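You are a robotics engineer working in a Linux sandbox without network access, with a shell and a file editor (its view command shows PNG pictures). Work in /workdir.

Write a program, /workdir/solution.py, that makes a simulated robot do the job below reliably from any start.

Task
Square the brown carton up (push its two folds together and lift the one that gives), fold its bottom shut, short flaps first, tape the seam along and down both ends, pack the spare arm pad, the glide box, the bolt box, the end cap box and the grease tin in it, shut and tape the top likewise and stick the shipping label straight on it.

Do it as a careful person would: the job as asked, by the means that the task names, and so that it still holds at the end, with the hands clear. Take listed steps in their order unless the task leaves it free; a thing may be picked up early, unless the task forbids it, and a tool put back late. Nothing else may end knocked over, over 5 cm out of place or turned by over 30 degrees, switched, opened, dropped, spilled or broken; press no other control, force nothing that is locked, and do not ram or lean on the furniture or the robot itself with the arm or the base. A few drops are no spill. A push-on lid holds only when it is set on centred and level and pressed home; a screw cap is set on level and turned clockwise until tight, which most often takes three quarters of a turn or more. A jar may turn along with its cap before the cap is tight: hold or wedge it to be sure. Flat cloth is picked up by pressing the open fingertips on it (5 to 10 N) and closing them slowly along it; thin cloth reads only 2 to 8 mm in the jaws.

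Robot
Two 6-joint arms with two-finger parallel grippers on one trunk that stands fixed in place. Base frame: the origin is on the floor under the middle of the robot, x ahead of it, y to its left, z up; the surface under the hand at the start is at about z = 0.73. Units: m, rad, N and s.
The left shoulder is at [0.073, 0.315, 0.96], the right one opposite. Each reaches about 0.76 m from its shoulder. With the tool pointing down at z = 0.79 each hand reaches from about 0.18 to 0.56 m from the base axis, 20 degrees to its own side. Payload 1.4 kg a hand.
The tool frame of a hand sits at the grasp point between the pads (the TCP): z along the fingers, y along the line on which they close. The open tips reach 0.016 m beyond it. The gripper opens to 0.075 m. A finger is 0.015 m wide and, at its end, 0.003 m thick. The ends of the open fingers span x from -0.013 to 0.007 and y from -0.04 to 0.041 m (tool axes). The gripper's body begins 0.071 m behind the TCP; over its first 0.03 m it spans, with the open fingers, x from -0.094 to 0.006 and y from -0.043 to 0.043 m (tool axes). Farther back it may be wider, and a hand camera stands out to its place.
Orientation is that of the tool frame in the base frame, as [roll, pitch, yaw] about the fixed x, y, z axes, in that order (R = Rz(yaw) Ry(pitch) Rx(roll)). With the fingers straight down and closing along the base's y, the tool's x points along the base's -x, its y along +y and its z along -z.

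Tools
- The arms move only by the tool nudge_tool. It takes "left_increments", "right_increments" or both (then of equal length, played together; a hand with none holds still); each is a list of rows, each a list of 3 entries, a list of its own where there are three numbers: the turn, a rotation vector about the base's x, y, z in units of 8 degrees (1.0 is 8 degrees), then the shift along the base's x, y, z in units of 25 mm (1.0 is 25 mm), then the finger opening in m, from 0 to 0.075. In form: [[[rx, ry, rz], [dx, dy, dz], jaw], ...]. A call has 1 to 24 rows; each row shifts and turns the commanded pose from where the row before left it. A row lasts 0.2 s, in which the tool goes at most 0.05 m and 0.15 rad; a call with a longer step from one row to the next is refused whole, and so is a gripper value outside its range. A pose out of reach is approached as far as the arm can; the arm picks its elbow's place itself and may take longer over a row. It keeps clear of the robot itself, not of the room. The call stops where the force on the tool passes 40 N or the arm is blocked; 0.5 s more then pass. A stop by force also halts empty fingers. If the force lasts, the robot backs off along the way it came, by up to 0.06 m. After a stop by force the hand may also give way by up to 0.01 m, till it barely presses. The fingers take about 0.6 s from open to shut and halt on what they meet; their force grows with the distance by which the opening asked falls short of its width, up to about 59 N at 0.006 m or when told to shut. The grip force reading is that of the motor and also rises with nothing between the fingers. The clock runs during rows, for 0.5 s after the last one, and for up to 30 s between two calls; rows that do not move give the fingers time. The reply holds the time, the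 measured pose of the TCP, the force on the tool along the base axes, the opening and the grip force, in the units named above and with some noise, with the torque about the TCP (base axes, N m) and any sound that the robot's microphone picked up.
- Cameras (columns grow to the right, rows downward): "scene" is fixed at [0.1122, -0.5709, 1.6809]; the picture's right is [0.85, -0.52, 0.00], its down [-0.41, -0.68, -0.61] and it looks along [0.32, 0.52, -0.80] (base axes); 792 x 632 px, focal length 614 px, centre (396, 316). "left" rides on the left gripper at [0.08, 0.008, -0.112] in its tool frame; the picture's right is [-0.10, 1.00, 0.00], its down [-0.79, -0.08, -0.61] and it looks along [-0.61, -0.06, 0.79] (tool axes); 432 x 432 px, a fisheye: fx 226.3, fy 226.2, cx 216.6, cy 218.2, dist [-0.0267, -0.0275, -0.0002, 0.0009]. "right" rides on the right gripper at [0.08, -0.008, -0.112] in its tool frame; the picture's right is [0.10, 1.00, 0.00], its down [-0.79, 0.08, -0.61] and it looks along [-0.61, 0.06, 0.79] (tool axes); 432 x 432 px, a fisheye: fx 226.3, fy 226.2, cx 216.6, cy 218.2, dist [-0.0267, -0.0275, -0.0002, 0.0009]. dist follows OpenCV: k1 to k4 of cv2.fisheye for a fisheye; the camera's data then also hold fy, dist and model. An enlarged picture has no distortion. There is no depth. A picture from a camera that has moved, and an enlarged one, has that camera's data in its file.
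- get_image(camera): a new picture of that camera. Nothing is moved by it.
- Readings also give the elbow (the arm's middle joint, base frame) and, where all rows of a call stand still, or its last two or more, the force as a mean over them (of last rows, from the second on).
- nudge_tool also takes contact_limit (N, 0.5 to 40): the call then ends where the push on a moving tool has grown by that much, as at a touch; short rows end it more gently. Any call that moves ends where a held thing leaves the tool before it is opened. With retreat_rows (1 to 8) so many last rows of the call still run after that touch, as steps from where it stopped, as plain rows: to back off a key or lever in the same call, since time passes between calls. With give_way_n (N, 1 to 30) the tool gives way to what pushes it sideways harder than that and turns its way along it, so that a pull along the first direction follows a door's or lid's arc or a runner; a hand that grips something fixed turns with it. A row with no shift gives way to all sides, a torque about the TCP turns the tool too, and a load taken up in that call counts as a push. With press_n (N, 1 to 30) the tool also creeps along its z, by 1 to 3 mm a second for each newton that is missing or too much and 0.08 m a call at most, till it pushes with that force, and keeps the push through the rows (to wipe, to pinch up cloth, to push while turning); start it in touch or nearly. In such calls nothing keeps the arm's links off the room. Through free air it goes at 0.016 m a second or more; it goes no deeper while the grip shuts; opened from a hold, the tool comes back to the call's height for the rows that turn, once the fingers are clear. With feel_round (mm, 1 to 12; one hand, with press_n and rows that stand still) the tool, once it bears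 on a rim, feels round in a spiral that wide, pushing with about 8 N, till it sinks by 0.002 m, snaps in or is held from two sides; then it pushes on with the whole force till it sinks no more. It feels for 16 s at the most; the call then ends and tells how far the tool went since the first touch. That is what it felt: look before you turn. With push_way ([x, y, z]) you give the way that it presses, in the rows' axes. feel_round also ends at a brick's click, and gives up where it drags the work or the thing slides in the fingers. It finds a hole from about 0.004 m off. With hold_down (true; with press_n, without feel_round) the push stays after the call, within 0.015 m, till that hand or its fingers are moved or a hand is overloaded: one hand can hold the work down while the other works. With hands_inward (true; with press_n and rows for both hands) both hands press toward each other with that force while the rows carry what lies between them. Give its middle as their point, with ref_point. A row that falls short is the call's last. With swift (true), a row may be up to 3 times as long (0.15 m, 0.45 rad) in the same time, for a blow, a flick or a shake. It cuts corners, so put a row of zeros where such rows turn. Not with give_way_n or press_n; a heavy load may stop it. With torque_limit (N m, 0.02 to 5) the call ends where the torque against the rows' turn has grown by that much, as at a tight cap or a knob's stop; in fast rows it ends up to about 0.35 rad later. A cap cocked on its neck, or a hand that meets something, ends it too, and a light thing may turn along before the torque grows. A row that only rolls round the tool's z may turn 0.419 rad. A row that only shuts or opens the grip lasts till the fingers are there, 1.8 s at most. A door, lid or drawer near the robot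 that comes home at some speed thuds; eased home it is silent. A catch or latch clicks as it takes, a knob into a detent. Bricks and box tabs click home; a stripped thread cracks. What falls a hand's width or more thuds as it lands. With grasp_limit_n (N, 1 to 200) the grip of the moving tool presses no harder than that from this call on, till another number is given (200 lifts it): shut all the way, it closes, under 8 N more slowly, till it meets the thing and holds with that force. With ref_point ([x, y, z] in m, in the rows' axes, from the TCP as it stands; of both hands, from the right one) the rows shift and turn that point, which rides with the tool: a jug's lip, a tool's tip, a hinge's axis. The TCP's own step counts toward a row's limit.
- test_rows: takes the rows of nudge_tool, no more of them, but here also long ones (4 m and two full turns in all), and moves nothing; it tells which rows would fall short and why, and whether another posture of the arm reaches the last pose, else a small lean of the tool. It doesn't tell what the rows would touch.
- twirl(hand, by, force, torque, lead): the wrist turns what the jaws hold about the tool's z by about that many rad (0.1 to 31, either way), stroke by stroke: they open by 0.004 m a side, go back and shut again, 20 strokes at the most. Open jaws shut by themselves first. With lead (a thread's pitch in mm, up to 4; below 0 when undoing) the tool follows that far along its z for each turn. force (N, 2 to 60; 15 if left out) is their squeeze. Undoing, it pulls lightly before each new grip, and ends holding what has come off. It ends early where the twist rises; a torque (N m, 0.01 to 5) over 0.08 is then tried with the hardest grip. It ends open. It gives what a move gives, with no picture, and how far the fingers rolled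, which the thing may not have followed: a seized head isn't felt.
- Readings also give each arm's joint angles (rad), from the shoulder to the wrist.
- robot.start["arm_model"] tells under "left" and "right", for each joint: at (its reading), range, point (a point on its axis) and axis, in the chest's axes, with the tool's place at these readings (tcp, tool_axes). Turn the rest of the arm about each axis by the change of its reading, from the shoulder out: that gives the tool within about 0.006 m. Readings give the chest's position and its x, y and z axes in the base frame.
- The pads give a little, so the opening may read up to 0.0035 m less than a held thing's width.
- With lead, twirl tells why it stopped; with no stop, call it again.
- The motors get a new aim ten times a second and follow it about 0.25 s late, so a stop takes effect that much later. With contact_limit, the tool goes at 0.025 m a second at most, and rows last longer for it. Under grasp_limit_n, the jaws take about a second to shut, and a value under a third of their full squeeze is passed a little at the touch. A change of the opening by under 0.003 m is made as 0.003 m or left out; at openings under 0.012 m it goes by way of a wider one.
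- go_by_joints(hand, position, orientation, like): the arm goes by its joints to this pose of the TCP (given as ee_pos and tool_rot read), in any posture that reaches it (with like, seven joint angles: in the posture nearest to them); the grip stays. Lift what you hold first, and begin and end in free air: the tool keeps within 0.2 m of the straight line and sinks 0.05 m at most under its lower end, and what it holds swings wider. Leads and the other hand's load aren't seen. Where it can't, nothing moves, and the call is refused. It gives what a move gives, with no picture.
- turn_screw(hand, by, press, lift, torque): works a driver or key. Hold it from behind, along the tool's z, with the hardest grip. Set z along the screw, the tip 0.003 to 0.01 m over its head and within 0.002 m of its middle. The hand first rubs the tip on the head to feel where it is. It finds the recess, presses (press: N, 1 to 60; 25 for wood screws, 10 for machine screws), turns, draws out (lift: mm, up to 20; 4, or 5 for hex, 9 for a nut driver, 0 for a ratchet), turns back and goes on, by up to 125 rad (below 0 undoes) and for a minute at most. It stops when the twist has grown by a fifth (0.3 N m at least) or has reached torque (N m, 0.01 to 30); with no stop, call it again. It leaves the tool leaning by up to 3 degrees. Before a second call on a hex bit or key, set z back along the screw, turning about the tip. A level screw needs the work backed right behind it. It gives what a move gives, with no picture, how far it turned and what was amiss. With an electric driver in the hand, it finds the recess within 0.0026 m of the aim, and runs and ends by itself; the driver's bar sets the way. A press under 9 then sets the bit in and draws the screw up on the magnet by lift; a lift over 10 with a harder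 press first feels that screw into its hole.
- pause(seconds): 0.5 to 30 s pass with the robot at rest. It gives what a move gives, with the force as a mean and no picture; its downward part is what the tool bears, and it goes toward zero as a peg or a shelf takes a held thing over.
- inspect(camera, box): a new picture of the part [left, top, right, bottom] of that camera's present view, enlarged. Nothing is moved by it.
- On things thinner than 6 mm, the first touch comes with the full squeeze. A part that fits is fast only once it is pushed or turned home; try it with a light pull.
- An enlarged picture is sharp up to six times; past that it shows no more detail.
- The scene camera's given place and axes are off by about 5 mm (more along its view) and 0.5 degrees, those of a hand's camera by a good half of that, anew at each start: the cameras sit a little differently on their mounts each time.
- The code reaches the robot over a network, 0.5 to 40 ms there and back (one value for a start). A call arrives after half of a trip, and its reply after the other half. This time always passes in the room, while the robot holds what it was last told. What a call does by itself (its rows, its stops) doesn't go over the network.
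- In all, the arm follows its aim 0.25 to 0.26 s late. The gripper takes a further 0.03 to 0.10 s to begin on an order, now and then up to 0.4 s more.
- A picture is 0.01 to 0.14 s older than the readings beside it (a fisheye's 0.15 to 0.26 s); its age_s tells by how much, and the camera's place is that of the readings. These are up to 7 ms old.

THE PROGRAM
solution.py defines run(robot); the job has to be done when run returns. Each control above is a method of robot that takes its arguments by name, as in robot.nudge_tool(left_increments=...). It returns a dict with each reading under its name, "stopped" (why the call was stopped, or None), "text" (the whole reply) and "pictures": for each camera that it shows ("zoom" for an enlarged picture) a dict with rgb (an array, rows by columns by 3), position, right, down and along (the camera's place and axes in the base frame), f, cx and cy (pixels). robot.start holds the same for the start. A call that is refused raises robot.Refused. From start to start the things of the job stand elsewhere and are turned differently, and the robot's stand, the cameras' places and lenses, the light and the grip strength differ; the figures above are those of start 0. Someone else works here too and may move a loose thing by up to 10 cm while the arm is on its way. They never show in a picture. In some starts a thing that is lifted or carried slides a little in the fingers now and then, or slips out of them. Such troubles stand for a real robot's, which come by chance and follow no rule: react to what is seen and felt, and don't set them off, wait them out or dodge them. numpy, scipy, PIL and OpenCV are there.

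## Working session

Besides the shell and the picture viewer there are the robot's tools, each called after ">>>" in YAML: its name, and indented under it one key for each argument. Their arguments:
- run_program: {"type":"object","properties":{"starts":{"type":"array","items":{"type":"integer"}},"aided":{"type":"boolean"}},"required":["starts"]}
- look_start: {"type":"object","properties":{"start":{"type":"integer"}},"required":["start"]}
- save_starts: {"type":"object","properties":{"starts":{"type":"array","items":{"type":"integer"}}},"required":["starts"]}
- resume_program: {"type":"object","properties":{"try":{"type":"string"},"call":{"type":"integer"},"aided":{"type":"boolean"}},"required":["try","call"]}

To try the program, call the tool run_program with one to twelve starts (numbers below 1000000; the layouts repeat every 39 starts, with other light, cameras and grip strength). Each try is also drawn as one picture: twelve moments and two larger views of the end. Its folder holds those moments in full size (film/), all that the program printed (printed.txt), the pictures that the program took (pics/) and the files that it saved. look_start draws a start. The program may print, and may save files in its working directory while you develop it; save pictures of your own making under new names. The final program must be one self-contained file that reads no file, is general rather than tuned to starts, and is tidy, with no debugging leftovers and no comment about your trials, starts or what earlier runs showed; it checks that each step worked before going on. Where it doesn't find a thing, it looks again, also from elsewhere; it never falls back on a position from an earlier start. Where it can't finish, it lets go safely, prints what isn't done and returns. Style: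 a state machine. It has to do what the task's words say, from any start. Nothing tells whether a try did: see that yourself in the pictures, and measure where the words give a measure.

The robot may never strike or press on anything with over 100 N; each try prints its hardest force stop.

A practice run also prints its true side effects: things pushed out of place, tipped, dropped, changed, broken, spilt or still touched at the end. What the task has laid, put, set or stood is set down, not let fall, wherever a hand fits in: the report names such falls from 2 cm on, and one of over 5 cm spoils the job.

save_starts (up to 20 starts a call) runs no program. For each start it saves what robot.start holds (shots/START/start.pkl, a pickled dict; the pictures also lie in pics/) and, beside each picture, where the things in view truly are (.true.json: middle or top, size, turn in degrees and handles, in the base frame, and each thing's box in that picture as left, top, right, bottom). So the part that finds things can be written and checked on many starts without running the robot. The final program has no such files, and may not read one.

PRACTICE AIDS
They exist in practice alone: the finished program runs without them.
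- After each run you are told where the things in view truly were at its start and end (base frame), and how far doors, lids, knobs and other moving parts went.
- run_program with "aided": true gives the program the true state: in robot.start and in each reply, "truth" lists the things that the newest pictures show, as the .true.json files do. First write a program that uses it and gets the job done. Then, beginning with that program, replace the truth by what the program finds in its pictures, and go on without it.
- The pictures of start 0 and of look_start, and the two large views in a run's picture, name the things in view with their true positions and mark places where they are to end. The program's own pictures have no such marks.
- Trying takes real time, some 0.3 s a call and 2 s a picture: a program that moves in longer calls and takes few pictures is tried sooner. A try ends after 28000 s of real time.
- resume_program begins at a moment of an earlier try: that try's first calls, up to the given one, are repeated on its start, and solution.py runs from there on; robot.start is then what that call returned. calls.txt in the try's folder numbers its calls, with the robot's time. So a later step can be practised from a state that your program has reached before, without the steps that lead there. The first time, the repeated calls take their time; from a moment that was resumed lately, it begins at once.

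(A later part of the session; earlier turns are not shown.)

View /workdir/shots/0/pics/000_scene.png

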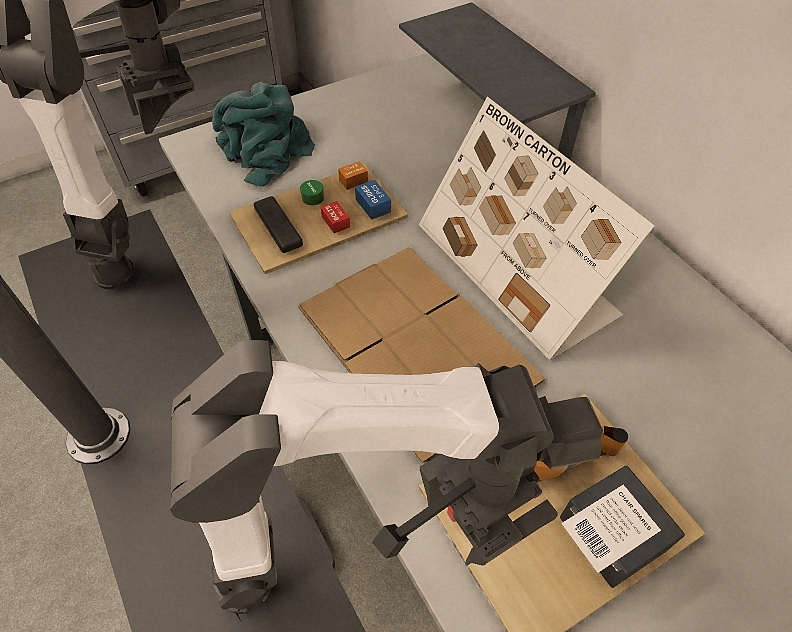

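```bash
cd /workdir; mkdir -p dev view; cat > dev/montage.py <<'E'
import sys,cv2,numpy as np
def montage(files,out,cols=3,scale=1.0,labels=None):
    ims=[cv2.imread(f) if isinstance(f,str) else f for f in files]
    h=max(i.shape[0] for i in ims); w=max(i.shape[1] for i in ims)
    H,W=int(h*scale),int(w*scale)
    rows=(len(ims)+cols-1)//cols
    M=np.zeros((rows*H,cols*W,3),np.uint8)
    for k,i in enumerate(ims):
        i=cv2.resize(i,None,fx=scale,fy=scale,interpolation=cv2.INTER_AREA if scale<1 else cv2.INTER_CUBIC)[:H,:W]
        M[k//cols*H:k//cols*H+i.shape[0],k%cols*W:k%cols*W+i.shape[1]]=i
        t=labels[k] if labels else (files[k][-28:] if isinstance(files[k],str) else str(k))
        cv2.putText(M,t,(k%cols*W+3,k//cols*H+14),0,0.45,(0,255,255),1)
    cv2.imwrite(out,M)
if __name__=='__main__':
    montage(sys.argv[4:],sys.argv[1],int(sys.argv[2]),float(sys.argv[3]))
E
python3 dev/montage.py view/m.png 3 0.7 shots/{1,2,3,4,5,6,7,8,9}/pics/000_scene.png
python3 - <<'E'
import json,glob
for s in range(20):
    T={}
    for c in ['scene','left','right']:
        for t in json.load(open(f'shots/{s}/pics/000_{c}.true.json'))['things']: T[t['name']]=t
    print(s)
    for n,t in T.items():
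        if s<3 or 'carton' in n or 'gun' in n or 'label' in n:
            print('   ',n,{k:v for k,v in t.items() if k not in('name','box','corners','own_corners','tilt','moves')})
E
```

```text
0
    spare arm pad {'centre': [0.39, 0.377, 0.754], 'size': [0.16, 0.05, 0.024], 'yaw': 89.0, 'foot_top_z': [0.742, 0.766]}
    brown carton inside {'top': [0.437, 0.059, 0.818], 'size': [0.228, 0.158], 'yaw': -85.0}
    glide box {'centre': [0.599, 0.334, 0.761], 'size': [0.075, 0.05, 0.038], 'yaw': 89.0, 'foot_top_z': [0.742, 0.78]}
    bolt box {'centre': [0.504, 0.33, 0.757], 'size': [0.06, 0.04, 0.03], 'yaw': 89.0, 'foot_top_z': [0.742, 0.772]}
    end cap box {'centre': [0.601, 0.429, 0.759], 'size': [0.055, 0.04, 0.034], 'yaw': 179.0, 'foot_top_z': [0.742, 0.776]}
    grease tin {'centre': [0.496, 0.426, 0.757], 'size': [0.052, 0.052, 0.03], 'yaw': 89.0, 'foot_top_z': [0.742, 0.772]}
    shipping label {'centre': [0.524, -0.477, 0.817], 'size': [0.076, 0.114, 0.0], 'yaw': -91.0, 'foot_top_z': [0.816, 0.818]}
    packing board {'centre': [0.511, -0.407, 0.736], 'size': [0.28, 0.34, 0.012], 'yaw': -91.0, 'foot_top_z': [0.73, 0.742]}
    red tape gun {'centre': [0.506, -0.321, 0.771], 'size': [0.307, 0.125, 0.058], 'yaw': -1.0, 'foot_top_z': [0.742, 0.8], 'handles': [[0.412, -0.337, 0.771]]}
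    label feeder {'centre': [0.55, -0.477, 0.779], 'size': [0.12, 0.118, 0.075], 'yaw': -91.0, 'foot_top_z': [0.742, 0.817]}
    brown carton back bottom flap {'centre': [0.402, -0.114, 0.742], 'handles': [[0.371, -0.156, 0.742]], 'axis': [0.08, -1.0, 0.0], 'pivot': [0.445, -0.111, 0.742], 'now': 0.0, 'shut_open': [90.0, 0.0]}
    teal work t-shirt {'centre': [0.477, 0.672, 0.774], 'top_z': 0.874, 'lies_open': 0.12, 'neck': [0.588, 0.64, 0.734]}
    order board {'centre': [0.485, 0.376, 0.736], 'size': [0.2, 0.34, 0.012], 'yaw': 89.0, 'foot_top_z': [0.73, 0.742]}
    brown carton back wall {'centre': [0.496, -0.106, 0.742], 'axis': [-1.0, -0.08, 0.0], 'pivot': [0.506, -0.226, 0.74], 'now': 178.0, 'shut_open': [90.0, 0.0]}
1
    brown carton {'centre': [0.439, 0.037, 0.732], 'size': [0.24, 0.101, 0.004], 'yaw': -100.0, 'foot_top_z': [0.73, 0.733]}
    spare arm pad {'centre': [0.496, 0.353, 0.754], 'size': [0.16, 0.05, 0.024], 'yaw': 81.0, 'foot_top_z': [0.742, 0.766]}
    brown carton inside {'top': [0.395, 0.045, 0.818], 'size': [0.228, 0.158], 'yaw': -100.0}
    glide box {'centre': [0.698, 0.281, 0.761], 'size': [0.075, 0.05, 0.038], 'yaw': 81.0, 'foot_top_z': [0.742, 0.78]}
    bolt box {'centre': [0.603, 0.29, 0.757], 'size': [0.06, 0.04, 0.03], 'yaw': 81.0, 'foot_top_z': [0.742, 0.772]}
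    end cap box {'centre': [0.712, 0.375, 0.759], 'size': [0.055, 0.04, 0.034], 'yaw': 171.0, 'foot_top_z': [0.742, 0.776]}
    grease tin {'centre': [0.608, 0.386, 0.757], 'size': [0.052, 0.052, 0.03], 'yaw': 81.0, 'foot_top_z': [0.742, 0.772]}
    shipping label {'centre': [0.539, -0.485, 0.817], 'size': [0.076, 0.114, 0.0], 'yaw': -83.0, 'foot_top_z': [0.816, 0.818]}
    red tape gun {'centre': [0.499, -0.333, 0.771], 'size': [0.307, 0.125, 0.058], 'yaw': 7.0, 'foot_top_z': [0.742, 0.8], 'handles': [[0.409, -0.362, 0.771]]}
    packing board {'centre': [0.516, -0.417, 0.736], 'size': [0.28, 0.34, 0.012], 'yaw': -83.0, 'foot_top_z': [0.73, 0.742]}
    label feeder {'centre': [0.565, -0.482, 0.779], 'size': [0.12, 0.118, 0.075], 'yaw': -83.0, 'foot_top_z': [0.742, 0.817]}
    brown carton right bottom flap {'centre': [0.314, -0.148, 0.735], 'handles': [[0.284, -0.115, 0.734]], 'axis': [0.18, 0.98, -0.03], 'pivot': [0.356, -0.156, 0.735], 'now': -0.0, 'shut_open': [90.0, 0.0]}
    teal work t-shirt {'centre': [0.477, 0.623, 0.774], 'top_z': 0.874, 'lies_open': 0.12, 'neck': [0.587, 0.59, 0.734]}
    brown carton back bottom flap {'centre': [0.316, -0.113, 0.742], 'handles': [[0.275, -0.145, 0.742]], 'axis': [-0.18, -0.98, 0.0], 'pivot': [0.359, -0.121, 0.742], 'now': 0.0, 'shut_open': [90.0, 0.0]}
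    brown carton back wall {'centre': [0.408, -0.13, 0.742], 'axis': [-0.98, 0.18, 0.0], 'pivot': [0.387, -0.248, 0.74], 'now': 178.0, 'shut_open': [90.0, 0.0]}
    brown carton back top flap {'centre': [0.501, -0.147, 0.742], 'handles': [[0.535, -0.154, 0.742]], 'axis': [0.18, 0.98, 0.0], 'pivot': [0.458, -0.139, 0.742], 'now': 0.0, 'shut_open': [90.0, 0.0]}
2
    brown carton {'centre': [0.418, 0.022, 0.732], 'size': [0.24, 0.101, 0.004], 'yaw': -82.0, 'foot_top_z': [0.73, 0.733]}
    spare arm pad {'centre': [0.763, 0.298, 0.754], 'size': [0.16, 0.05, 0.024], 'yaw': -86.0, 'foot_top_z': [0.742, 0.766]}
    brown carton inside {'top': [0.374, 0.016, 0.818], 'size': [0.228, 0.158], 'yaw': -82.0}
    glide box {'centre': [0.551, 0.322, 0.761], 'size': [0.075, 0.05, 0.038], 'yaw': -86.0, 'foot_top_z': [0.742, 0.78]}
    bolt box {'centre': [0.645, 0.334, 0.757], 'size': [0.06, 0.04, 0.03], 'yaw': -86.0, 'foot_top_z': [0.742, 0.772]}
    end cap box {'centre': [0.558, 0.227, 0.759], 'size': [0.055, 0.04, 0.034], 'yaw': 4.0, 'foot_top_z': [0.742, 0.776]}
    grease tin {'centre': [0.662, 0.24, 0.757], 'size': [0.052, 0.052, 0.03], 'yaw': -86.0, 'foot_top_z': [0.742, 0.772]}
    shipping label {'centre': [0.533, -0.491, 0.817], 'size': [0.076, 0.114, 0.0], 'yaw': -86.0, 'foot_top_z': [0.816, 0.818]}
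    brown carton back bottom flap {'centre': [0.347, -0.159, 0.742], 'handles': [[0.318, -0.202, 0.742]], 'axis': [0.13, -0.99, 0.0], 'pivot': [0.39, -0.153, 0.742], 'now': 0.0, 'shut_open': [90.0, 0.0]}
    brown carton back wall {'centre': [0.44, -0.146, 0.742], 'axis': [-0.99, -0.13, 0.0], 'pivot': [0.456, -0.265, 0.74], 'now': 178.0, 'shut_open': [90.0, 0.0]}
    brown carton front bottom flap {'centre': [0.325, 0.01, 0.732], 'handles': [[0.285, 0.044, 0.732]], 'axis': [-0.13, 0.99, 0.0], 'pivot': [0.368, 0.016, 0.732], 'now': 0.0, 'shut_open': [90.0, 0.0]}
    brown carton left bottom flap {'centre': [0.324, 0.045, 0.739], 'handles': [[0.293, 0.014, 0.74]], 'axis': [0.13, -0.99, 0.03], 'pivot': [0.367, 0.051, 0.739], 'now': 0.0, 'shut_open': [90.0, 0.0]}
    teal work t-shirt {'centre': [0.477, 0.622, 0.774], 'top_z': 0.874, 'lies_open': 0.12, 'neck': [0.588, 0.59, 0.734]}
    brown carton left wall {'centre': [0.413, 0.057, 0.739], 'axis': [-0.99, -0.13, 0.0], 'pivot': [0.424, -0.027, 0.74], 'now': 2.0, 'shut_open': [90.0, 0.0]}
    brown carton back top flap {'centre': [0.533, -0.134, 0.742], 'handles': [[0.568, -0.129, 0.742]], 'axis': [-0.13, 0.99, 0.0], 'pivot': [0.491, -0.139, 0.742], 'now': 0.0, 'shut_open': [90.0, 0.0]}
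    brown carton front top flap {'centre': [0.511, 0.035, 0.732], 'handles': [[0.545, 0.039, 0.732]], 'axis': [0.13, -0.99, 0.0], 'pivot': [0.468, 0.029, 0.732], 'now': 0.0, 'shut_open': [90.0, 0.0]}
3
    brown carton {'centre': [0.49, 0.075, 0.732], 'size': [0.24, 0.101, 0.004], 'yaw': -90.0, 'foot_top_z': [0.73, 0.733]}
    brown carton inside {'top': [0.445, 0.075, 0.818], 'size': [0.228, 0.158], 'yaw': -90.0}
    shipping label {'centre': [0.585, -0.465, 0.817], 'size': [0.076, 0.114, 0.0], 'yaw': -90.0, 'foot_top_z': [0.816, 0.818]}
    brown carton back bottom flap {'centre': [0.396, -0.095, 0.742], 'handles': [[0.361, -0.134, 0.742]], 'axis': [0.0, -1.0, 0.0], 'pivot': [0.439, -0.095, 0.742], 'now': 0.0, 'shut_open': [90.0, 0.0]}
    brown carton front bottom flap {'centre': [0.396, 0.075, 0.732], 'handles': [[0.361, 0.114, 0.732]], 'axis': [0.0, 1.0, 0.0], 'pivot': [0.439, 0.075, 0.732], 'now': 0.0, 'shut_open': [90.0, 0.0]}
    brown carton left bottom flap {'centre': [0.4, 0.11, 0.739], 'handles': [[0.365, 0.083, 0.74]], 'axis': [0.0, -1.0, 0.03], 'pivot': [0.443, 0.11, 0.739], 'now': 0.0, 'shut_open': [90.0, 0.0]}
    brown carton back wall {'centre': [0.49, -0.095, 0.742], 'axis': [-1.0, 0.0, 0.0], 'pivot': [0.49, -0.215, 0.74], 'now': 178.0, 'shut_open': [90.0, 0.0]}
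    brown carton left wall {'centre': [0.49, 0.11, 0.739], 'axis': [-1.0, 0.0, 0.0], 'pivot': [0.49, 0.025, 0.74], 'now': 2.0, 'shut_open': [90.0, 0.0]}
    brown carton back top flap {'centre': [0.584, -0.095, 0.742], 'handles': [[0.619, -0.095, 0.742]], 'axis': [0.0, 1.0, 0.0], 'pivot': [0.541, -0.095, 0.742], 'now': 0.0, 'shut_open': [90.0, 0.0]}
    brown carton front top flap {'centre': [0.584, 0.075, 0.732], 'handles': [[0.619, 0.075, 0.732]], 'axis': [0.0, -1.0, 0.0], 'pivot': [0.541, 0.075, 0.732], 'now': 0.0, 'shut_open': [90.0, 0.0]}
4
    brown carton inside {'top': [0.408, 0.04, 0.818], 'size': [0.228, 0.158], 'yaw': -106.0}
    shipping label {'centre': [0.543, -0.512, 0.817], 'size': [0.076, 0.114, 0.0], 'yaw': -85.0, 'foot_top_z': [0.816, 0.818]}
    brown carton back bottom flap {'centre': [0.314, -0.11, 0.742], 'handles': [[0.269, -0.137, 0.742]], 'axis': [-0.28, -0.96, 0.0], 'pivot': [0.355, -0.122, 0.742], 'now': 0.0, 'shut_open': [90.0, 0.0]}
    brown carton right bottom flap {'centre': [0.308, -0.145, 0.735], 'handles': [[0.282, -0.109, 0.734]], 'axis': [0.28, 0.96, -0.03], 'pivot': [0.349, -0.157, 0.735], 'now': -0.0, 'shut_open': [90.0, 0.0]}
    brown carton front bottom flap {'centre': [0.361, 0.053, 0.732], 'handles': [[0.339, 0.101, 0.732]], 'axis': [0.28, 0.96, 0.0], 'pivot': [0.403, 0.041, 0.732], 'now': 0.0, 'shut_open': [90.0, 0.0]}
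    brown carton left bottom flap {'centre': [0.375, 0.086, 0.739], 'handles': [[0.334, 0.07, 0.74]], 'axis': [-0.28, -0.96, 0.03], 'pivot': [0.416, 0.074, 0.739], 'now': 0.0, 'shut_open': [90.0, 0.0]}
    brown carton back wall {'centre': [0.404, -0.136, 0.742], 'axis': [-0.96, 0.28, 0.0], 'pivot': [0.37, -0.251, 0.74], 'now': 178.0, 'shut_open': [90.0, 0.0]}
    brown carton right wall {'centre': [0.394, -0.17, 0.735], 'axis': [-0.96, 0.28, 0.0], 'pivot': [0.418, -0.088, 0.733], 'now': 2.0, 'shut_open': [90.0, 0.0]}
    brown carton left wall {'centre': [0.461, 0.061, 0.739], 'axis': [-0.96, 0.28, 0.0], 'pivot': [0.437, -0.021, 0.74], 'now': 2.0, 'shut_open': [90.0, 0.0]}
    brown carton back top flap {'centre': [0.494, -0.162, 0.742], 'handles': [[0.527, -0.172, 0.742]], 'axis': [0.28, 0.96, 0.0], 'pivot': [0.452, -0.15, 0.742], 'now': 0.0, 'shut_open': [90.0, 0.0]}
5
    brown carton {'centre': [0.44, 0.025, 0.732], 'size': [0.24, 0.101, 0.004], 'yaw': -90.0, 'foot_top_z': [0.73, 0.733]}
    brown carton inside {'top': [0.395, 0.025, 0.818], 'size': [0.228, 0.158], 'yaw': -90.0}
    shipping label {'centre': [0.535, -0.515, 0.817], 'size': [0.076, 0.114, 0.0], 'yaw': -90.0, 'foot_top_z': [0.816, 0.818]}
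    brown carton back bottom flap {'centre': [0.346, -0.145, 0.742], 'handles': [[0.311, -0.184, 0.742]], 'axis': [0.0, -1.0, 0.0], 'pivot': [0.389, -0.145, 0.742], 'now': 0.0, 'shut_open': [90.0, 0.0]}
    brown carton front bottom flap {'centre': [0.346, 0.025, 0.732], 'handles': [[0.311, 0.064, 0.732]], 'axis': [0.0, 1.0, 0.0], 'pivot': [0.389, 0.025, 0.732], 'now': 0.0, 'shut_open': [90.0, 0.0]}
    brown carton back wall {'centre': [0.44, -0.145, 0.742], 'axis': [-1.0, 0.0, 0.0], 'pivot': [0.44, -0.265, 0.74], 'now': 178.0, 'shut_open': [90.0, 0.0]}
    brown carton left bottom flap {'centre': [0.35, 0.06, 0.739], 'handles': [[0.315, 0.033, 0.74]], 'axis': [0.0, -1.0, 0.03], 'pivot': [0.393, 0.06, 0.739], 'now': 0.0, 'shut_open': [90.0, 0.0]}
    brown carton left wall {'centre': [0.44, 0.06, 0.739], 'axis': [-1.0, 0.0, 0.0], 'pivot': [0.44, -0.025, 0.74], 'now': 2.0, 'shut_open': [90.0, 0.0]}
    brown carton back top flap {'centre': [0.534, -0.145, 0.742], 'handles': [[0.569, -0.145, 0.742]], 'axis': [0.0, 1.0, 0.0], 'pivot': [0.491, -0.145, 0.742], 'now': 0.0, 'shut_open': [90.0, 0.0]}
    brown carton front top flap {'centre': [0.534, 0.025, 0.732], 'handles': [[0.569, 0.025, 0.732]], 'axis': [0.0, -1.0, 0.0], 'pivot': [0.491, 0.025, 0.732], 'now': 0.0, 'shut_open': [90.0, 0.0]}
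    brown carton left top flap {'centre': [0.53, 0.06, 0.739], 'handles': [[0.565, 0.06, 0.739]], 'axis': [0.0, 1.0, -0.03], 'pivot': [0.487, 0.06, 0.739], 'now': 0.0, 'shut_open': [90.0, 0.0]}
6
    brown carton {'centre': [0.397, 0.182, 0.732], 'size': [0.24, 0.101, 0.004], 'yaw': -86.0, 'foot_top_z': [0.73, 0.733]}
    brown carton inside {'top': [0.353, 0.179, 0.818], 'size': [0.228, 0.158], 'yaw': -86.0}
    shipping label {'centre': [0.533, -0.332, 0.817], 'size': [0.076, 0.114, 0.0], 'yaw': -88.0, 'foot_top_z': [0.816, 0.818]}
    brown carton back bottom flap {'centre': [0.316, 0.005, 0.742], 'handles': [[0.284, -0.036, 0.742]], 'axis': [0.07, -1.0, 0.0], 'pivot': [0.359, 0.009, 0.742], 'now': 0.0, 'shut_open': [90.0, 0.0]}
    brown carton right bottom flap {'centre': [0.323, -0.029, 0.735], 'handles': [[0.286, -0.005, 0.734]], 'axis': [-0.07, 1.0, -0.03], 'pivot': [0.366, -0.026, 0.735], 'now': -0.0, 'shut_open': [90.0, 0.0]}
    brown carton back wall {'centre': [0.41, 0.012, 0.742], 'axis': [-1.0, -0.07, 0.0], 'pivot': [0.419, -0.107, 0.74], 'now': 178.0, 'shut_open': [90.0, 0.0]}
    brown carton front bottom flap {'centre': [0.303, 0.175, 0.732], 'handles': [[0.266, 0.211, 0.732]], 'axis': [-0.07, 1.0, 0.0], 'pivot': [0.346, 0.178, 0.732], 'now': 0.0, 'shut_open': [90.0, 0.0]}
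    brown carton right wall {'centre': [0.412, -0.023, 0.735], 'axis': [-1.0, -0.07, 0.0], 'pivot': [0.406, 0.062, 0.733], 'now': 2.0, 'shut_open': [90.0, 0.0]}
    brown carton left bottom flap {'centre': [0.305, 0.21, 0.739], 'handles': [[0.272, 0.18, 0.74]], 'axis': [0.07, -1.0, 0.03], 'pivot': [0.348, 0.213, 0.739], 'now': 0.0, 'shut_open': [90.0, 0.0]}
    brown carton left wall {'centre': [0.394, 0.217, 0.739], 'axis': [-1.0, -0.07, 0.0], 'pivot': [0.401, 0.132, 0.74], 'now': 2.0, 'shut_open': [90.0, 0.0]}
7
    brown carton inside {'top': [0.335, -0.021, 0.818], 'size': [0.228, 0.158], 'yaw': -65.0}
    shipping label {'centre': [0.425, -0.549, 0.817], 'size': [0.076, 0.114, 0.0], 'yaw': -89.0, 'foot_top_z': [0.816, 0.818]}
    brown carton front bottom flap {'centre': [0.291, -0.042, 0.732], 'handles': [[0.243, -0.021, 0.732]], 'axis': [-0.43, 0.9, 0.0], 'pivot': [0.33, -0.023, 0.732], 'now': 0.0, 'shut_open': [90.0, 0.0]}
    brown carton left bottom flap {'centre': [0.279, -0.008, 0.739], 'handles': [[0.259, -0.048, 0.74]], 'axis': [0.43, -0.9, 0.03], 'pivot': [0.318, 0.01, 0.739], 'now': 0.0, 'shut_open': [90.0, 0.0]}
    brown carton left wall {'centre': [0.361, 0.03, 0.739], 'axis': [-0.9, -0.43, 0.0], 'pivot': [0.397, -0.047, 0.74], 'now': 2.0, 'shut_open': [90.0, 0.0]}
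    brown carton back bottom flap {'centre': [0.363, -0.195, 0.742], 'handles': [[0.349, -0.245, 0.742]], 'axis': [0.43, -0.9, 0.0], 'pivot': [0.402, -0.177, 0.742], 'now': 0.0, 'shut_open': [90.0, 0.0]}
    brown carton left top flap {'centre': [0.442, 0.069, 0.739], 'handles': [[0.473, 0.083, 0.739]], 'axis': [-0.43, 0.9, -0.03], 'pivot': [0.403, 0.05, 0.739], 'now': 0.0, 'shut_open': [90.0, 0.0]}
    brown carton right bottom flap {'centre': [0.382, -0.225, 0.735], 'handles': [[0.339, -0.216, 0.734]], 'axis': [-0.43, 0.9, -0.03], 'pivot': [0.421, -0.207, 0.735], 'now': -0.0, 'shut_open': [90.0, 0.0]}
    brown carton back wall {'centre': [0.448, -0.155, 0.742], 'axis': [-0.9, -0.43, 0.0], 'pivot': [0.499, -0.264, 0.74], 'now': 178.0, 'shut_open': [90.0, 0.0]}
    brown carton front top flap {'centre': [0.46, 0.039, 0.732], 'handles': [[0.492, 0.053, 0.732]], 'axis': [0.43, -0.9, 0.0], 'pivot': [0.421, 0.02, 0.732], 'now': 0.0, 'shut_open': [90.0, 0.0]}
< truncated lines 107-141 >
...: -73.0}
    shipping label {'centre': [0.533, -0.55, 0.817], 'size': [0.076, 0.114, 0.0], 'yaw': -86.0, 'foot_top_z': [0.816, 0.818]}
    brown carton left bottom flap {'centre': [0.336, -0.016, 0.739], 'handles': [[0.31, -0.052, 0.74]], 'axis': [0.29, -0.96, 0.03], 'pivot': [0.377, -0.004, 0.739], 'now': 0.0, 'shut_open': [90.0, 0.0]}
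    brown carton front bottom flap {'centre': [0.342, -0.051, 0.732], 'handles': [[0.297, -0.024, 0.732]], 'axis': [-0.29, 0.96, 0.0], 'pivot': [0.383, -0.038, 0.732], 'now': 0.0, 'shut_open': [90.0, 0.0]}
    brown carton left wall {'centre': [0.422, 0.01, 0.739], 'axis': [-0.96, -0.29, 0.0], 'pivot': [0.446, -0.071, 0.74], 'now': 2.0, 'shut_open': [90.0, 0.0]}
    brown carton back bottom flap {'centre': [0.391, -0.213, 0.742], 'handles': [[0.369, -0.261, 0.742]], 'axis': [0.29, -0.96, 0.0], 'pivot': [0.433, -0.201, 0.742], 'now': 0.0, 'shut_open': [90.0, 0.0]}
    brown carton right bottom flap {'centre': [0.405, -0.246, 0.735], 'handles': [[0.364, -0.23, 0.734]], 'axis': [-0.29, 0.96, -0.03], 'pivot': [0.447, -0.233, 0.735], 'now': -0.0, 'shut_open': [90.0, 0.0]}
    brown carton left top flap {'centre': [0.508, 0.036, 0.739], 'handles': [[0.541, 0.046, 0.739]], 'axis': [-0.29, 0.96, -0.03], 'pivot': [0.466, 0.024, 0.739], 'now': 0.0, 'shut_open': [90.0, 0.0]}
    brown carton back wall {'centre': [0.481, -0.186, 0.742], 'axis': [-0.96, -0.29, 0.0], 'pivot': [0.516, -0.301, 0.74], 'now': 178.0, 'shut_open': [90.0, 0.0]}
12
    brown carton {'centre': [0.377, -0.034, 0.732], 'size': [0.24, 0.101, 0.004], 'yaw': -86.0, 'foot_top_z': [0.73, 0.733]}
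    brown carton inside {'top': [0.333, -0.038, 0.818], 'size': [0.228, 0.158], 'yaw': -86.0}
    shipping label {'centre': [0.487, -0.537, 0.817], 'size': [0.076, 0.114, 0.0], 'yaw': -84.0, 'foot_top_z': [0.816, 0.818]}
    brown carton back bottom flap {'centre': [0.296, -0.211, 0.742], 'handles': [[0.264, -0.252, 0.742]], 'axis': [0.07, -1.0, 0.0], 'pivot': [0.339, -0.207, 0.742], 'now': 0.0, 'shut_open': [90.0, 0.0]}
    brown carton front bottom flap {'centre': [0.283, -0.041, 0.732], 'handles': [[0.246, -0.005, 0.732]], 'axis': [-0.07, 1.0, 0.0], 'pivot': [0.327, -0.038, 0.732], 'now': 0.0, 'shut_open': [90.0, 0.0]}
    brown carton back wall {'centre': [0.39, -0.204, 0.742], 'axis': [-1.0, -0.07, 0.0], 'pivot': [0.399, -0.323, 0.74], 'now': 178.0, 'shut_open': [90.0, 0.0]}
    brown carton left bottom flap {'centre': [0.285, -0.006, 0.739], 'handles': [[0.252, -0.036, 0.74]], 'axis': [0.07, -1.0, 0.03], 'pivot': [0.328, -0.003, 0.739], 'now': 0.0, 'shut_open': [90.0, 0.0]}
    brown carton left wall {'centre': [0.374, 0.001, 0.739], 'axis': [-1.0, -0.07, 0.0], 'pivot': [0.381, -0.084, 0.74], 'now': 2.0, 'shut_open': [90.0, 0.0]}
    brown carton back top flap {'centre': [0.483, -0.197, 0.742], 'handles': [[0.518, -0.194, 0.742]], 'axis': [-0.07, 1.0, 0.0], 'pivot': [0.44, -0.2, 0.742], 'now': 0.0, 'shut_open': [90.0, 0.0]}
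    brown carton front top flap {'centre': [0.471, -0.027, 0.732], 'handles': [[0.505, -0.025, 0.732]], 'axis': [0.07, -1.0, 0.0], 'pivot': [0.428, -0.03, 0.732], 'now': 0.0, 'shut_open': [90.0, 0.0]}
13
    brown carton {'centre': [0.421, -0.042, 0.732], 'size': [0.24, 0.101, 0.004], 'yaw': -89.0, 'foot_top_z': [0.73, 0.733]}
    brown carton inside {'top': [0.376, -0.043, 0.818], 'size': [0.228, 0.158], 'yaw': -89.0}
    shipping label {'centre': [0.517, -0.55, 0.817], 'size': [0.076, 0.114, 0.0], 'yaw': -91.0, 'foot_top_z': [0.816, 0.818]}
    brown carton back bottom flap {'centre': [0.33, -0.213, 0.742], 'handles': [[0.295, -0.253, 0.742]], 'axis': [0.01, -1.0, 0.0], 'pivot': [0.373, -0.213, 0.742], 'now': 0.0, 'shut_open': [90.0, 0.0]}
    brown carton front bottom flap {'centre': [0.327, -0.044, 0.732], 'handles': [[0.292, -0.005, 0.732]], 'axis': [-0.01, 1.0, 0.0], 'pivot': [0.37, -0.043, 0.732], 'now': 0.0, 'shut_open': [90.0, 0.0]}
    brown carton left bottom flap {'centre': [0.331, -0.008, 0.739], 'handles': [[0.296, -0.036, 0.74]], 'axis': [0.01, -1.0, 0.03], 'pivot': [0.374, -0.008, 0.739], 'now': 0.0, 'shut_open': [90.0, 0.0]}
    brown carton back wall {'centre': [0.423, -0.212, 0.742], 'axis': [-1.0, -0.01, 0.0], 'pivot': [0.425, -0.332, 0.74], 'now': 178.0, 'shut_open': [90.0, 0.0]}
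    brown carton left wall {'centre': [0.42, -0.007, 0.739], 'axis': [-1.0, -0.01, 0.0], 'pivot': [0.422, -0.092, 0.74], 'now': 2.0, 'shut_open': [90.0, 0.0]}
    brown carton back top flap {'centre': [0.517, -0.211, 0.742], 'handles': [[0.552, -0.21, 0.742]], 'axis': [-0.01, 1.0, 0.0], 'pivot': [0.474, -0.211, 0.742], 'now': 0.0, 'shut_open': [90.0, 0.0]}
    brown carton front top flap {'centre': [0.515, -0.041, 0.732], 'handles': [[0.55, -0.04, 0.732]], 'axis': [0.01, -1.0, 0.0], 'pivot': [0.472, -0.041, 0.732], 'now': 0.0, 'shut_open': [90.0, 0.0]}
14
    brown carton {'centre': [0.472, 0.072, 0.732], 'size': [0.24, 0.101, 0.004], 'yaw': -99.0, 'foot_top_z': [0.73, 0.733]}
    brown carton inside {'top': [0.428, 0.08, 0.818], 'size': [0.228, 0.158], 'yaw': -99.0}
    shipping label {'centre': [0.632, -0.49, 0.817], 'size': [0.076, 0.114, 0.0], 'yaw': -74.0, 'foot_top_z': [0.816, 0.818]}
    brown carton back bottom flap {'centre': [0.351, -0.08, 0.742], 'handles': [[0.311, -0.113, 0.742]], 'axis': [-0.16, -0.99, 0.0], 'pivot': [0.394, -0.087, 0.742], 'now': 0.0, 'shut_open': [90.0, 0.0]}
    brown carton right bottom flap {'centre': [0.349, -0.115, 0.735], 'handles': [[0.32, -0.083, 0.734]], 'axis': [0.16, 0.99, -0.03], 'pivot': [0.392, -0.122, 0.735], 'now': -0.0, 'shut_open': [90.0, 0.0]}
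    brown carton front bottom flap {'centre': [0.379, 0.088, 0.732], 'handles': [[0.351, 0.132, 0.732]], 'axis': [0.16, 0.99, 0.0], 'pivot': [0.422, 0.081, 0.732], 'now': 0.0, 'shut_open': [90.0, 0.0]}
    brown carton left bottom flap {'centre': [0.389, 0.122, 0.739], 'handles': [[0.35, 0.1, 0.74]], 'axis': [-0.16, -0.99, 0.03], 'pivot': [0.431, 0.115, 0.739], 'now': 0.0, 'shut_open': [90.0, 0.0]}
    brown carton back wall {'centre': [0.444, -0.095, 0.742], 'axis': [-0.99, 0.16, 0.0], 'pivot': [0.424, -0.214, 0.74], 'now': 178.0, 'shut_open': [90.0, 0.0]}
    brown carton right wall {'centre': [0.438, -0.13, 0.735], 'axis': [-0.99, 0.16, 0.0], 'pivot': [0.452, -0.046, 0.733], 'now': 2.0, 'shut_open': [90.0, 0.0]}
    brown carton left wall {'centre': [0.477, 0.107, 0.739], 'axis': [-0.99, 0.16, 0.0], 'pivot': [0.463, 0.023, 0.74], 'now': 2.0, 'shut_open': [90.0, 0.0]}
15
    brown carton inside {'top': [0.448, 0.167, 0.818], 'size': [0.228, 0.158], 'yaw': -86.0}
    shipping label {'centre': [0.586, -0.362, 0.817], 'size': [0.076, 0.114, 0.0], 'yaw': -89.0, 'foot_top_z': [0.816, 0.818]}
    brown carton back bottom flap {'centre': [0.412, -0.006, 0.742], 'handles': [[0.38, -0.047, 0.742]], 'axis': [0.08, -1.0, 0.0], 'pivot': [0.455, -0.002, 0.742], 'now': 0.0, 'shut_open': [90.0, 0.0]}
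    brown carton right bottom flap {'centre': [0.418, -0.041, 0.735], 'handles': [[0.382, -0.016, 0.734]], 'axis': [-0.08, 1.0, -0.03], 'pivot': [0.461, -0.037, 0.735], 'now': -0.0, 'shut_open': [90.0, 0.0]}
    brown carton front bottom flap {'centre': [0.399, 0.164, 0.732], 'handles': [[0.361, 0.2, 0.732]], 'axis': [-0.08, 1.0, 0.0], 'pivot': [0.442, 0.167, 0.732], 'now': 0.0, 'shut_open': [90.0, 0.0]}
    brown carton left bottom flap {'centre': [0.4, 0.199, 0.739], 'handles': [[0.367, 0.169, 0.74]], 'axis': [0.08, -1.0, 0.03], 'pivot': [0.443, 0.202, 0.739], 'now': 0.0, 'shut_open': [90.0, 0.0]}
    brown carton back wall {'centre': [0.505, 0.001, 0.742], 'axis': [-1.0, -0.08, 0.0], 'pivot': [0.514, -0.118, 0.74], 'now': 178.0, 'shut_open': [90.0, 0.0]}
    brown carton right wall {'centre': [0.508, -0.034, 0.735], 'axis': [-1.0, -0.08, 0.0], 'pivot': [0.502, 0.051, 0.733], 'now': 2.0, 'shut_open': [90.0, 0.0]}
    brown carton left wall {'centre': [0.49, 0.206, 0.739], 'axis': [-1.0, -0.08, 0.0], 'pivot': [0.496, 0.121, 0.74], 'now': 2.0, 'shut_open': [90.0, 0.0]}
    brown carton back top flap {'centre': [0.599, 0.009, 0.742], 'handles': [[0.634, 0.011, 0.742]], 'axis': [-0.08, 1.0, 0.0], 'pivot': [0.556, 0.005, 0.742], 'now': 0.0, 'shut_open': [90.0, 0.0]}
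16
    brown carton {'centre': [0.509, 0.004, 0.732], 'size': [0.24, 0.101, 0.004], 'yaw': -103.0, 'foot_top_z': [0.73, 0.733]}
    brown carton inside {'top': [0.465, 0.014, 0.818], 'size': [0.228, 0.158], 'yaw': -103.0}
    shipping label {'centre': [0.588, -0.559, 0.817], 'size': [0.076, 0.114, 0.0], 'yaw': -88.0, 'foot_top_z': [0.816, 0.818]}
    brown carton back bottom flap {'centre': [0.379, -0.14, 0.742], 'handles': [[0.336, -0.17, 0.742]], 'axis': [-0.23, -0.97, 0.0], 'pivot': [0.421, -0.15, 0.742], 'now': 0.0, 'shut_open': [90.0, 0.0]}
    brown carton right bottom flap {'centre': [0.375, -0.175, 0.735], 'handles': [[0.347, -0.141, 0.734]], 'axis': [0.23, 0.97, -0.03], 'pivot': [0.417, -0.185, 0.735], 'now': -0.0, 'shut_open': [90.0, 0.0]}
    brown carton front bottom flap {'centre': [0.418, 0.025, 0.732], 'handles': [[0.393, 0.071, 0.732]], 'axis': [0.23, 0.97, 0.0], 'pivot': [0.46, 0.015, 0.732], 'now': 0.0, 'shut_open': [90.0, 0.0]}
    brown carton left bottom flap {'centre': [0.429, 0.058, 0.739], 'handles': [[0.389, 0.04, 0.74]], 'axis': [-0.23, -0.97, 0.03], 'pivot': [0.471, 0.049, 0.739], 'now': 0.0, 'shut_open': [90.0, 0.0]}
    brown carton back wall {'centre': [0.47, -0.162, 0.742], 'axis': [-0.97, 0.23, 0.0], 'pivot': [0.443, -0.278, 0.74], 'now': 178.0, 'shut_open': [90.0, 0.0]}
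    brown carton right wall {'centre': [0.462, -0.196, 0.735], 'axis': [-0.97, 0.23, 0.0], 'pivot': [0.482, -0.113, 0.733], 'now': 2.0, 'shut_open': [90.0, 0.0]}
    brown carton left wall {'centre': [0.517, 0.038, 0.739], 'axis': [-0.97, 0.23, 0.0], 'pivot': [0.498, -0.045, 0.74], 'now': 2.0, 'shut_open': [90.0, 0.0]}
17
    brown carton {'centre': [0.442, 0.104, 0.732], 'size': [0.24, 0.101, 0.004], 'yaw': -57.0, 'foot_top_z': [0.73, 0.733]}
    brown carton inside {'top': [0.405, 0.08, 0.818], 'size': [0.228, 0.158], 'yaw': -57.0}
    shipping label {'centre': [0.515, -0.472, 0.817], 'size': [0.076, 0.114, 0.0], 'yaw': -97.0, 'foot_top_z': [0.816, 0.818]}
    brown carton front bottom flap {'centre': [0.364, 0.053, 0.732], 'handles': [[0.313, 0.066, 0.732]], 'axis': [-0.55, 0.84, 0.0], 'pivot': [0.4, 0.076, 0.732], 'now': 0.0, 'shut_open': [90.0, 0.0]}
    brown carton left bottom flap {'centre': [0.348, 0.084, 0.739], 'handles': [[0.333, 0.042, 0.74]], 'axis': [0.55, -0.84, 0.03], 'pivot': [0.384, 0.108, 0.739], 'now': 0.0, 'shut_open': [90.0, 0.0]}
    brown carton back bottom flap {'centre': [0.456, -0.09, 0.742], 'handles': [[0.449, -0.141, 0.742]], 'axis': [0.55, -0.84, 0.0], 'pivot': [0.493, -0.066, 0.742], 'now': 0.0, 'shut_open': [90.0, 0.0]}
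    brown carton right bottom flap {'centre': [0.479, -0.117, 0.735], 'handles': [[0.435, -0.113, 0.734]], 'axis': [-0.55, 0.84, -0.03], 'pivot': [0.515, -0.093, 0.735], 'now': -0.0, 'shut_open': [90.0, 0.0]}
    brown carton left wall {'centre': [0.423, 0.133, 0.739], 'axis': [-0.84, -0.55, 0.0], 'pivot': [0.469, 0.062, 0.74], 'now': 2.0, 'shut_open': [90.0, 0.0]}
    brown carton back wall {'centre': [0.535, -0.038, 0.742], 'axis': [-0.84, -0.55, 0.0], 'pivot': [0.601, -0.139, 0.74], 'now': 178.0, 'shut_open': [90.0, 0.0]}
    brown carton left top flap {'centre': [0.498, 0.183, 0.739], 'handles': [[0.527, 0.202, 0.739]], 'axis': [-0.55, 0.84, -0.03], 'pivot': [0.462, 0.159, 0.739], 'now': 0.0, 'shut_open': [90.0, 0.0]}
18
    brown carton {'centre': [0.422, 0.003, 0.732], 'size': [0.24, 0.101, 0.004], 'yaw': -58.0, 'foot_top_z': [0.73, 0.733]}
    brown carton inside {'top': [0.385, -0.021, 0.818], 'size': [0.228, 0.158], 'yaw': -58.0}
    shipping label {'centre': [0.485, -0.565, 0.817], 'size': [0.076, 0.114, 0.0], 'yaw': -90.0, 'foot_top_z': [0.816, 0.818]}
    brown carton front bottom flap {'centre': [0.343, -0.047, 0.732], 'handles': [[0.293, -0.033, 0.732]], 'axis': [-0.54, 0.84, 0.0], 'pivot': [0.38, -0.024, 0.732], 'now': 0.0, 'shut_open': [90.0, 0.0]}
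    brown carton left bottom flap {'centre': [0.328, -0.015, 0.739], 'handles': [[0.313, -0.057, 0.74]], 'axis': [0.54, -0.84, 0.03], 'pivot': [0.364, 0.008, 0.739], 'now': 0.0, 'shut_open': [90.0, 0.0]}
    brown carton back bottom flap {'centre': [0.434, -0.19, 0.742], 'handles': [[0.426, -0.242, 0.742]], 'axis': [0.54, -0.84, 0.0], 'pivot': [0.471, -0.167, 0.742], 'now': 0.0, 'shut_open': [90.0, 0.0]}
    brown carton left wall {'centre': [0.404, 0.033, 0.739], 'axis': [-0.84, -0.54, 0.0], 'pivot': [0.449, -0.039, 0.74], 'now': 2.0, 'shut_open': [90.0, 0.0]}
    brown carton right bottom flap {'centre': [0.456, -0.218, 0.735], 'handles': [[0.412, -0.214, 0.734]], 'axis': [-0.54, 0.84, -0.03], 'pivot': [0.493, -0.195, 0.735], 'now': -0.0, 'shut_open': [90.0, 0.0]}
    brown carton back wall {'centre': [0.513, -0.14, 0.742], 'axis': [-0.84, -0.54, 0.0], 'pivot': [0.578, -0.242, 0.74], 'now': 178.0, 'shut_open': [90.0, 0.0]}
    brown carton right wall {'centre': [0.532, -0.17, 0.735], 'axis': [-0.84, -0.54, 0.0], 'pivot': [0.487, -0.098, 0.733], 'now': 2.0, 'shut_open': [90.0, 0.0]}
19
    brown carton {'centre': [0.422, 0.183, 0.732], 'size': [0.24, 0.101, 0.004], 'yaw': -85.0, 'foot_top_z': [0.73, 0.733]}
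    brown carton inside {'top': [0.378, 0.179, 0.818], 'size': [0.228, 0.158], 'yaw': -85.0}
    shipping label {'centre': [0.483, -0.366, 0.817], 'size': [0.076, 0.114, 0.0], 'yaw': -107.0, 'foot_top_z': [0.816, 0.818]}
    brown carton back bottom flap {'centre': [0.344, 0.006, 0.742], 'handles': [[0.313, -0.036, 0.742]], 'axis': [0.09, -1.0, 0.0], 'pivot': [0.387, 0.01, 0.742], 'now': 0.0, 'shut_open': [90.0, 0.0]}
    brown carton back wall {'centre': [0.438, 0.014, 0.742], 'axis': [-1.0, -0.09, 0.0], 'pivot': [0.448, -0.105, 0.74], 'now': 178.0, 'shut_open': [90.0, 0.0]}
    brown carton front bottom flap {'centre': [0.329, 0.175, 0.732], 'handles': [[0.291, 0.211, 0.732]], 'axis': [-0.09, 1.0, 0.0], 'pivot': [0.372, 0.179, 0.732], 'now': 0.0, 'shut_open': [90.0, 0.0]}
    brown carton left bottom flap {'centre': [0.33, 0.21, 0.739], 'handles': [[0.298, 0.18, 0.74]], 'axis': [0.09, -1.0, 0.03], 'pivot': [0.373, 0.214, 0.739], 'now': 0.0, 'shut_open': [90.0, 0.0]}
    brown carton left wall {'centre': [0.419, 0.218, 0.739], 'axis': [-1.0, -0.09, 0.0], 'pivot': [0.427, 0.134, 0.74], 'now': 2.0, 'shut_open': [90.0, 0.0]}
    brown carton back top flap {'centre': [0.531, 0.023, 0.742], 'handles': [[0.566, 0.026, 0.742]], 'axis': [-0.09, 1.0, 0.0], 'pivot': [0.488, 0.019, 0.742], 'now': 0.0, 'shut_open': [90.0, 0.0]}
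    brown carton front top flap {'centre': [0.516, 0.192, 0.732], 'handles': [[0.551, 0.195, 0.732]], 'axis': [0.09, -1.0, 0.0], 'pivot': [0.473, 0.188, 0.732], 'now': 0.0, 'shut_open': [90.0, 0.0]}
```

View /workdir/view/m.png

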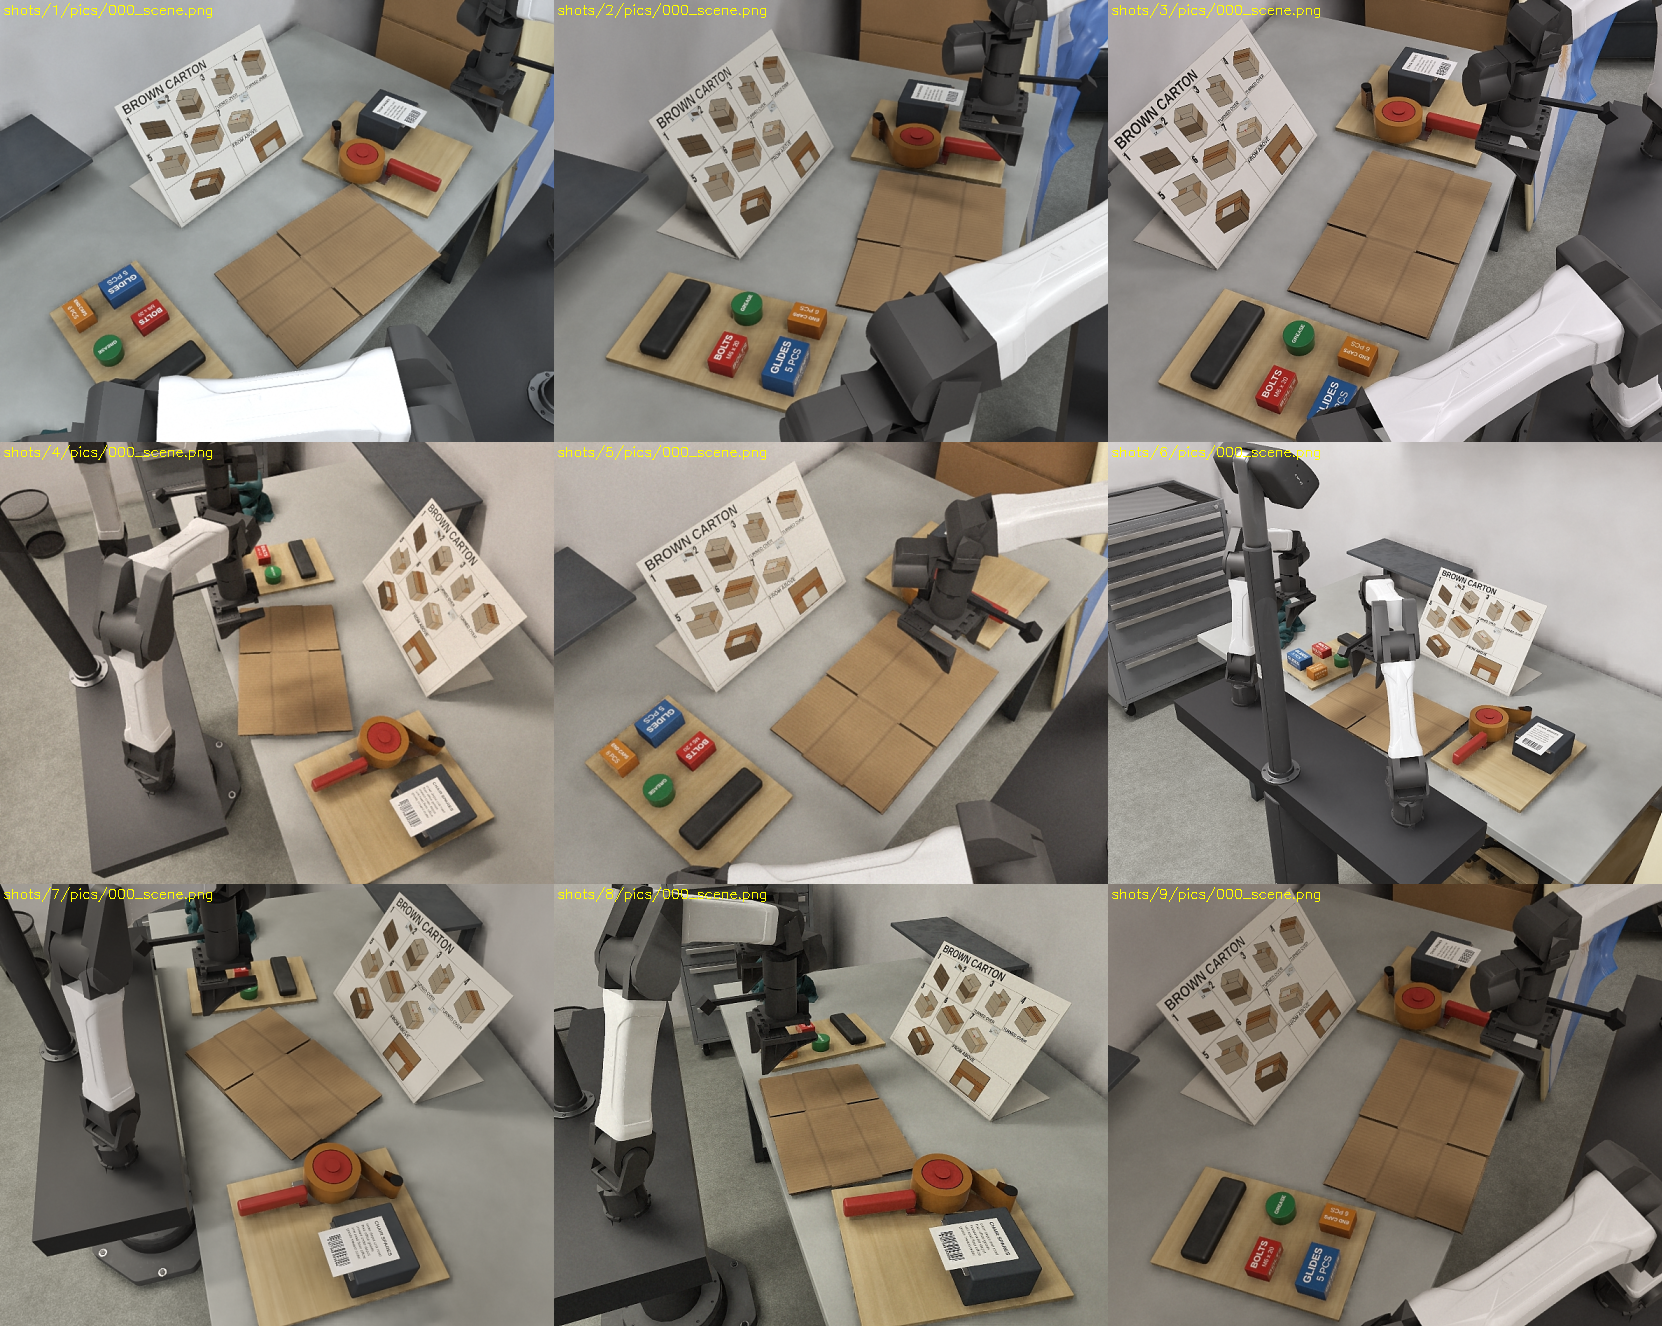

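```bash
cd /workdir; cat > solution.py <<'E'
import numpy as np, cv2
def run(robot):
    print([m for m in dir(robot) if not m.startswith('__')])
    for n,b in dict(board=[150,20,450,330],b1=[160,100,330,230],b2=[270,30,440,190],b3=[210,200,420,320],gun=[450,130,660,300],gun2=[460,150,570,280],lab=[495,115,620,215],car=[290,250,640,540],items=[60,360,340,580]).items():
        r=robot.inspect(camera='scene',box=b)
        p=r['pictures']['zoom']
        cv2.imwrite(n+'.png',p['rgb'][:,:,::-1])
    print(r['text']); print(r.keys()); print({k:v for k,v in p.items() if k!='rgb'},p['rgb'].shape)
    print(robot.start.get('truth'))
E
```

```text
(no output)
```

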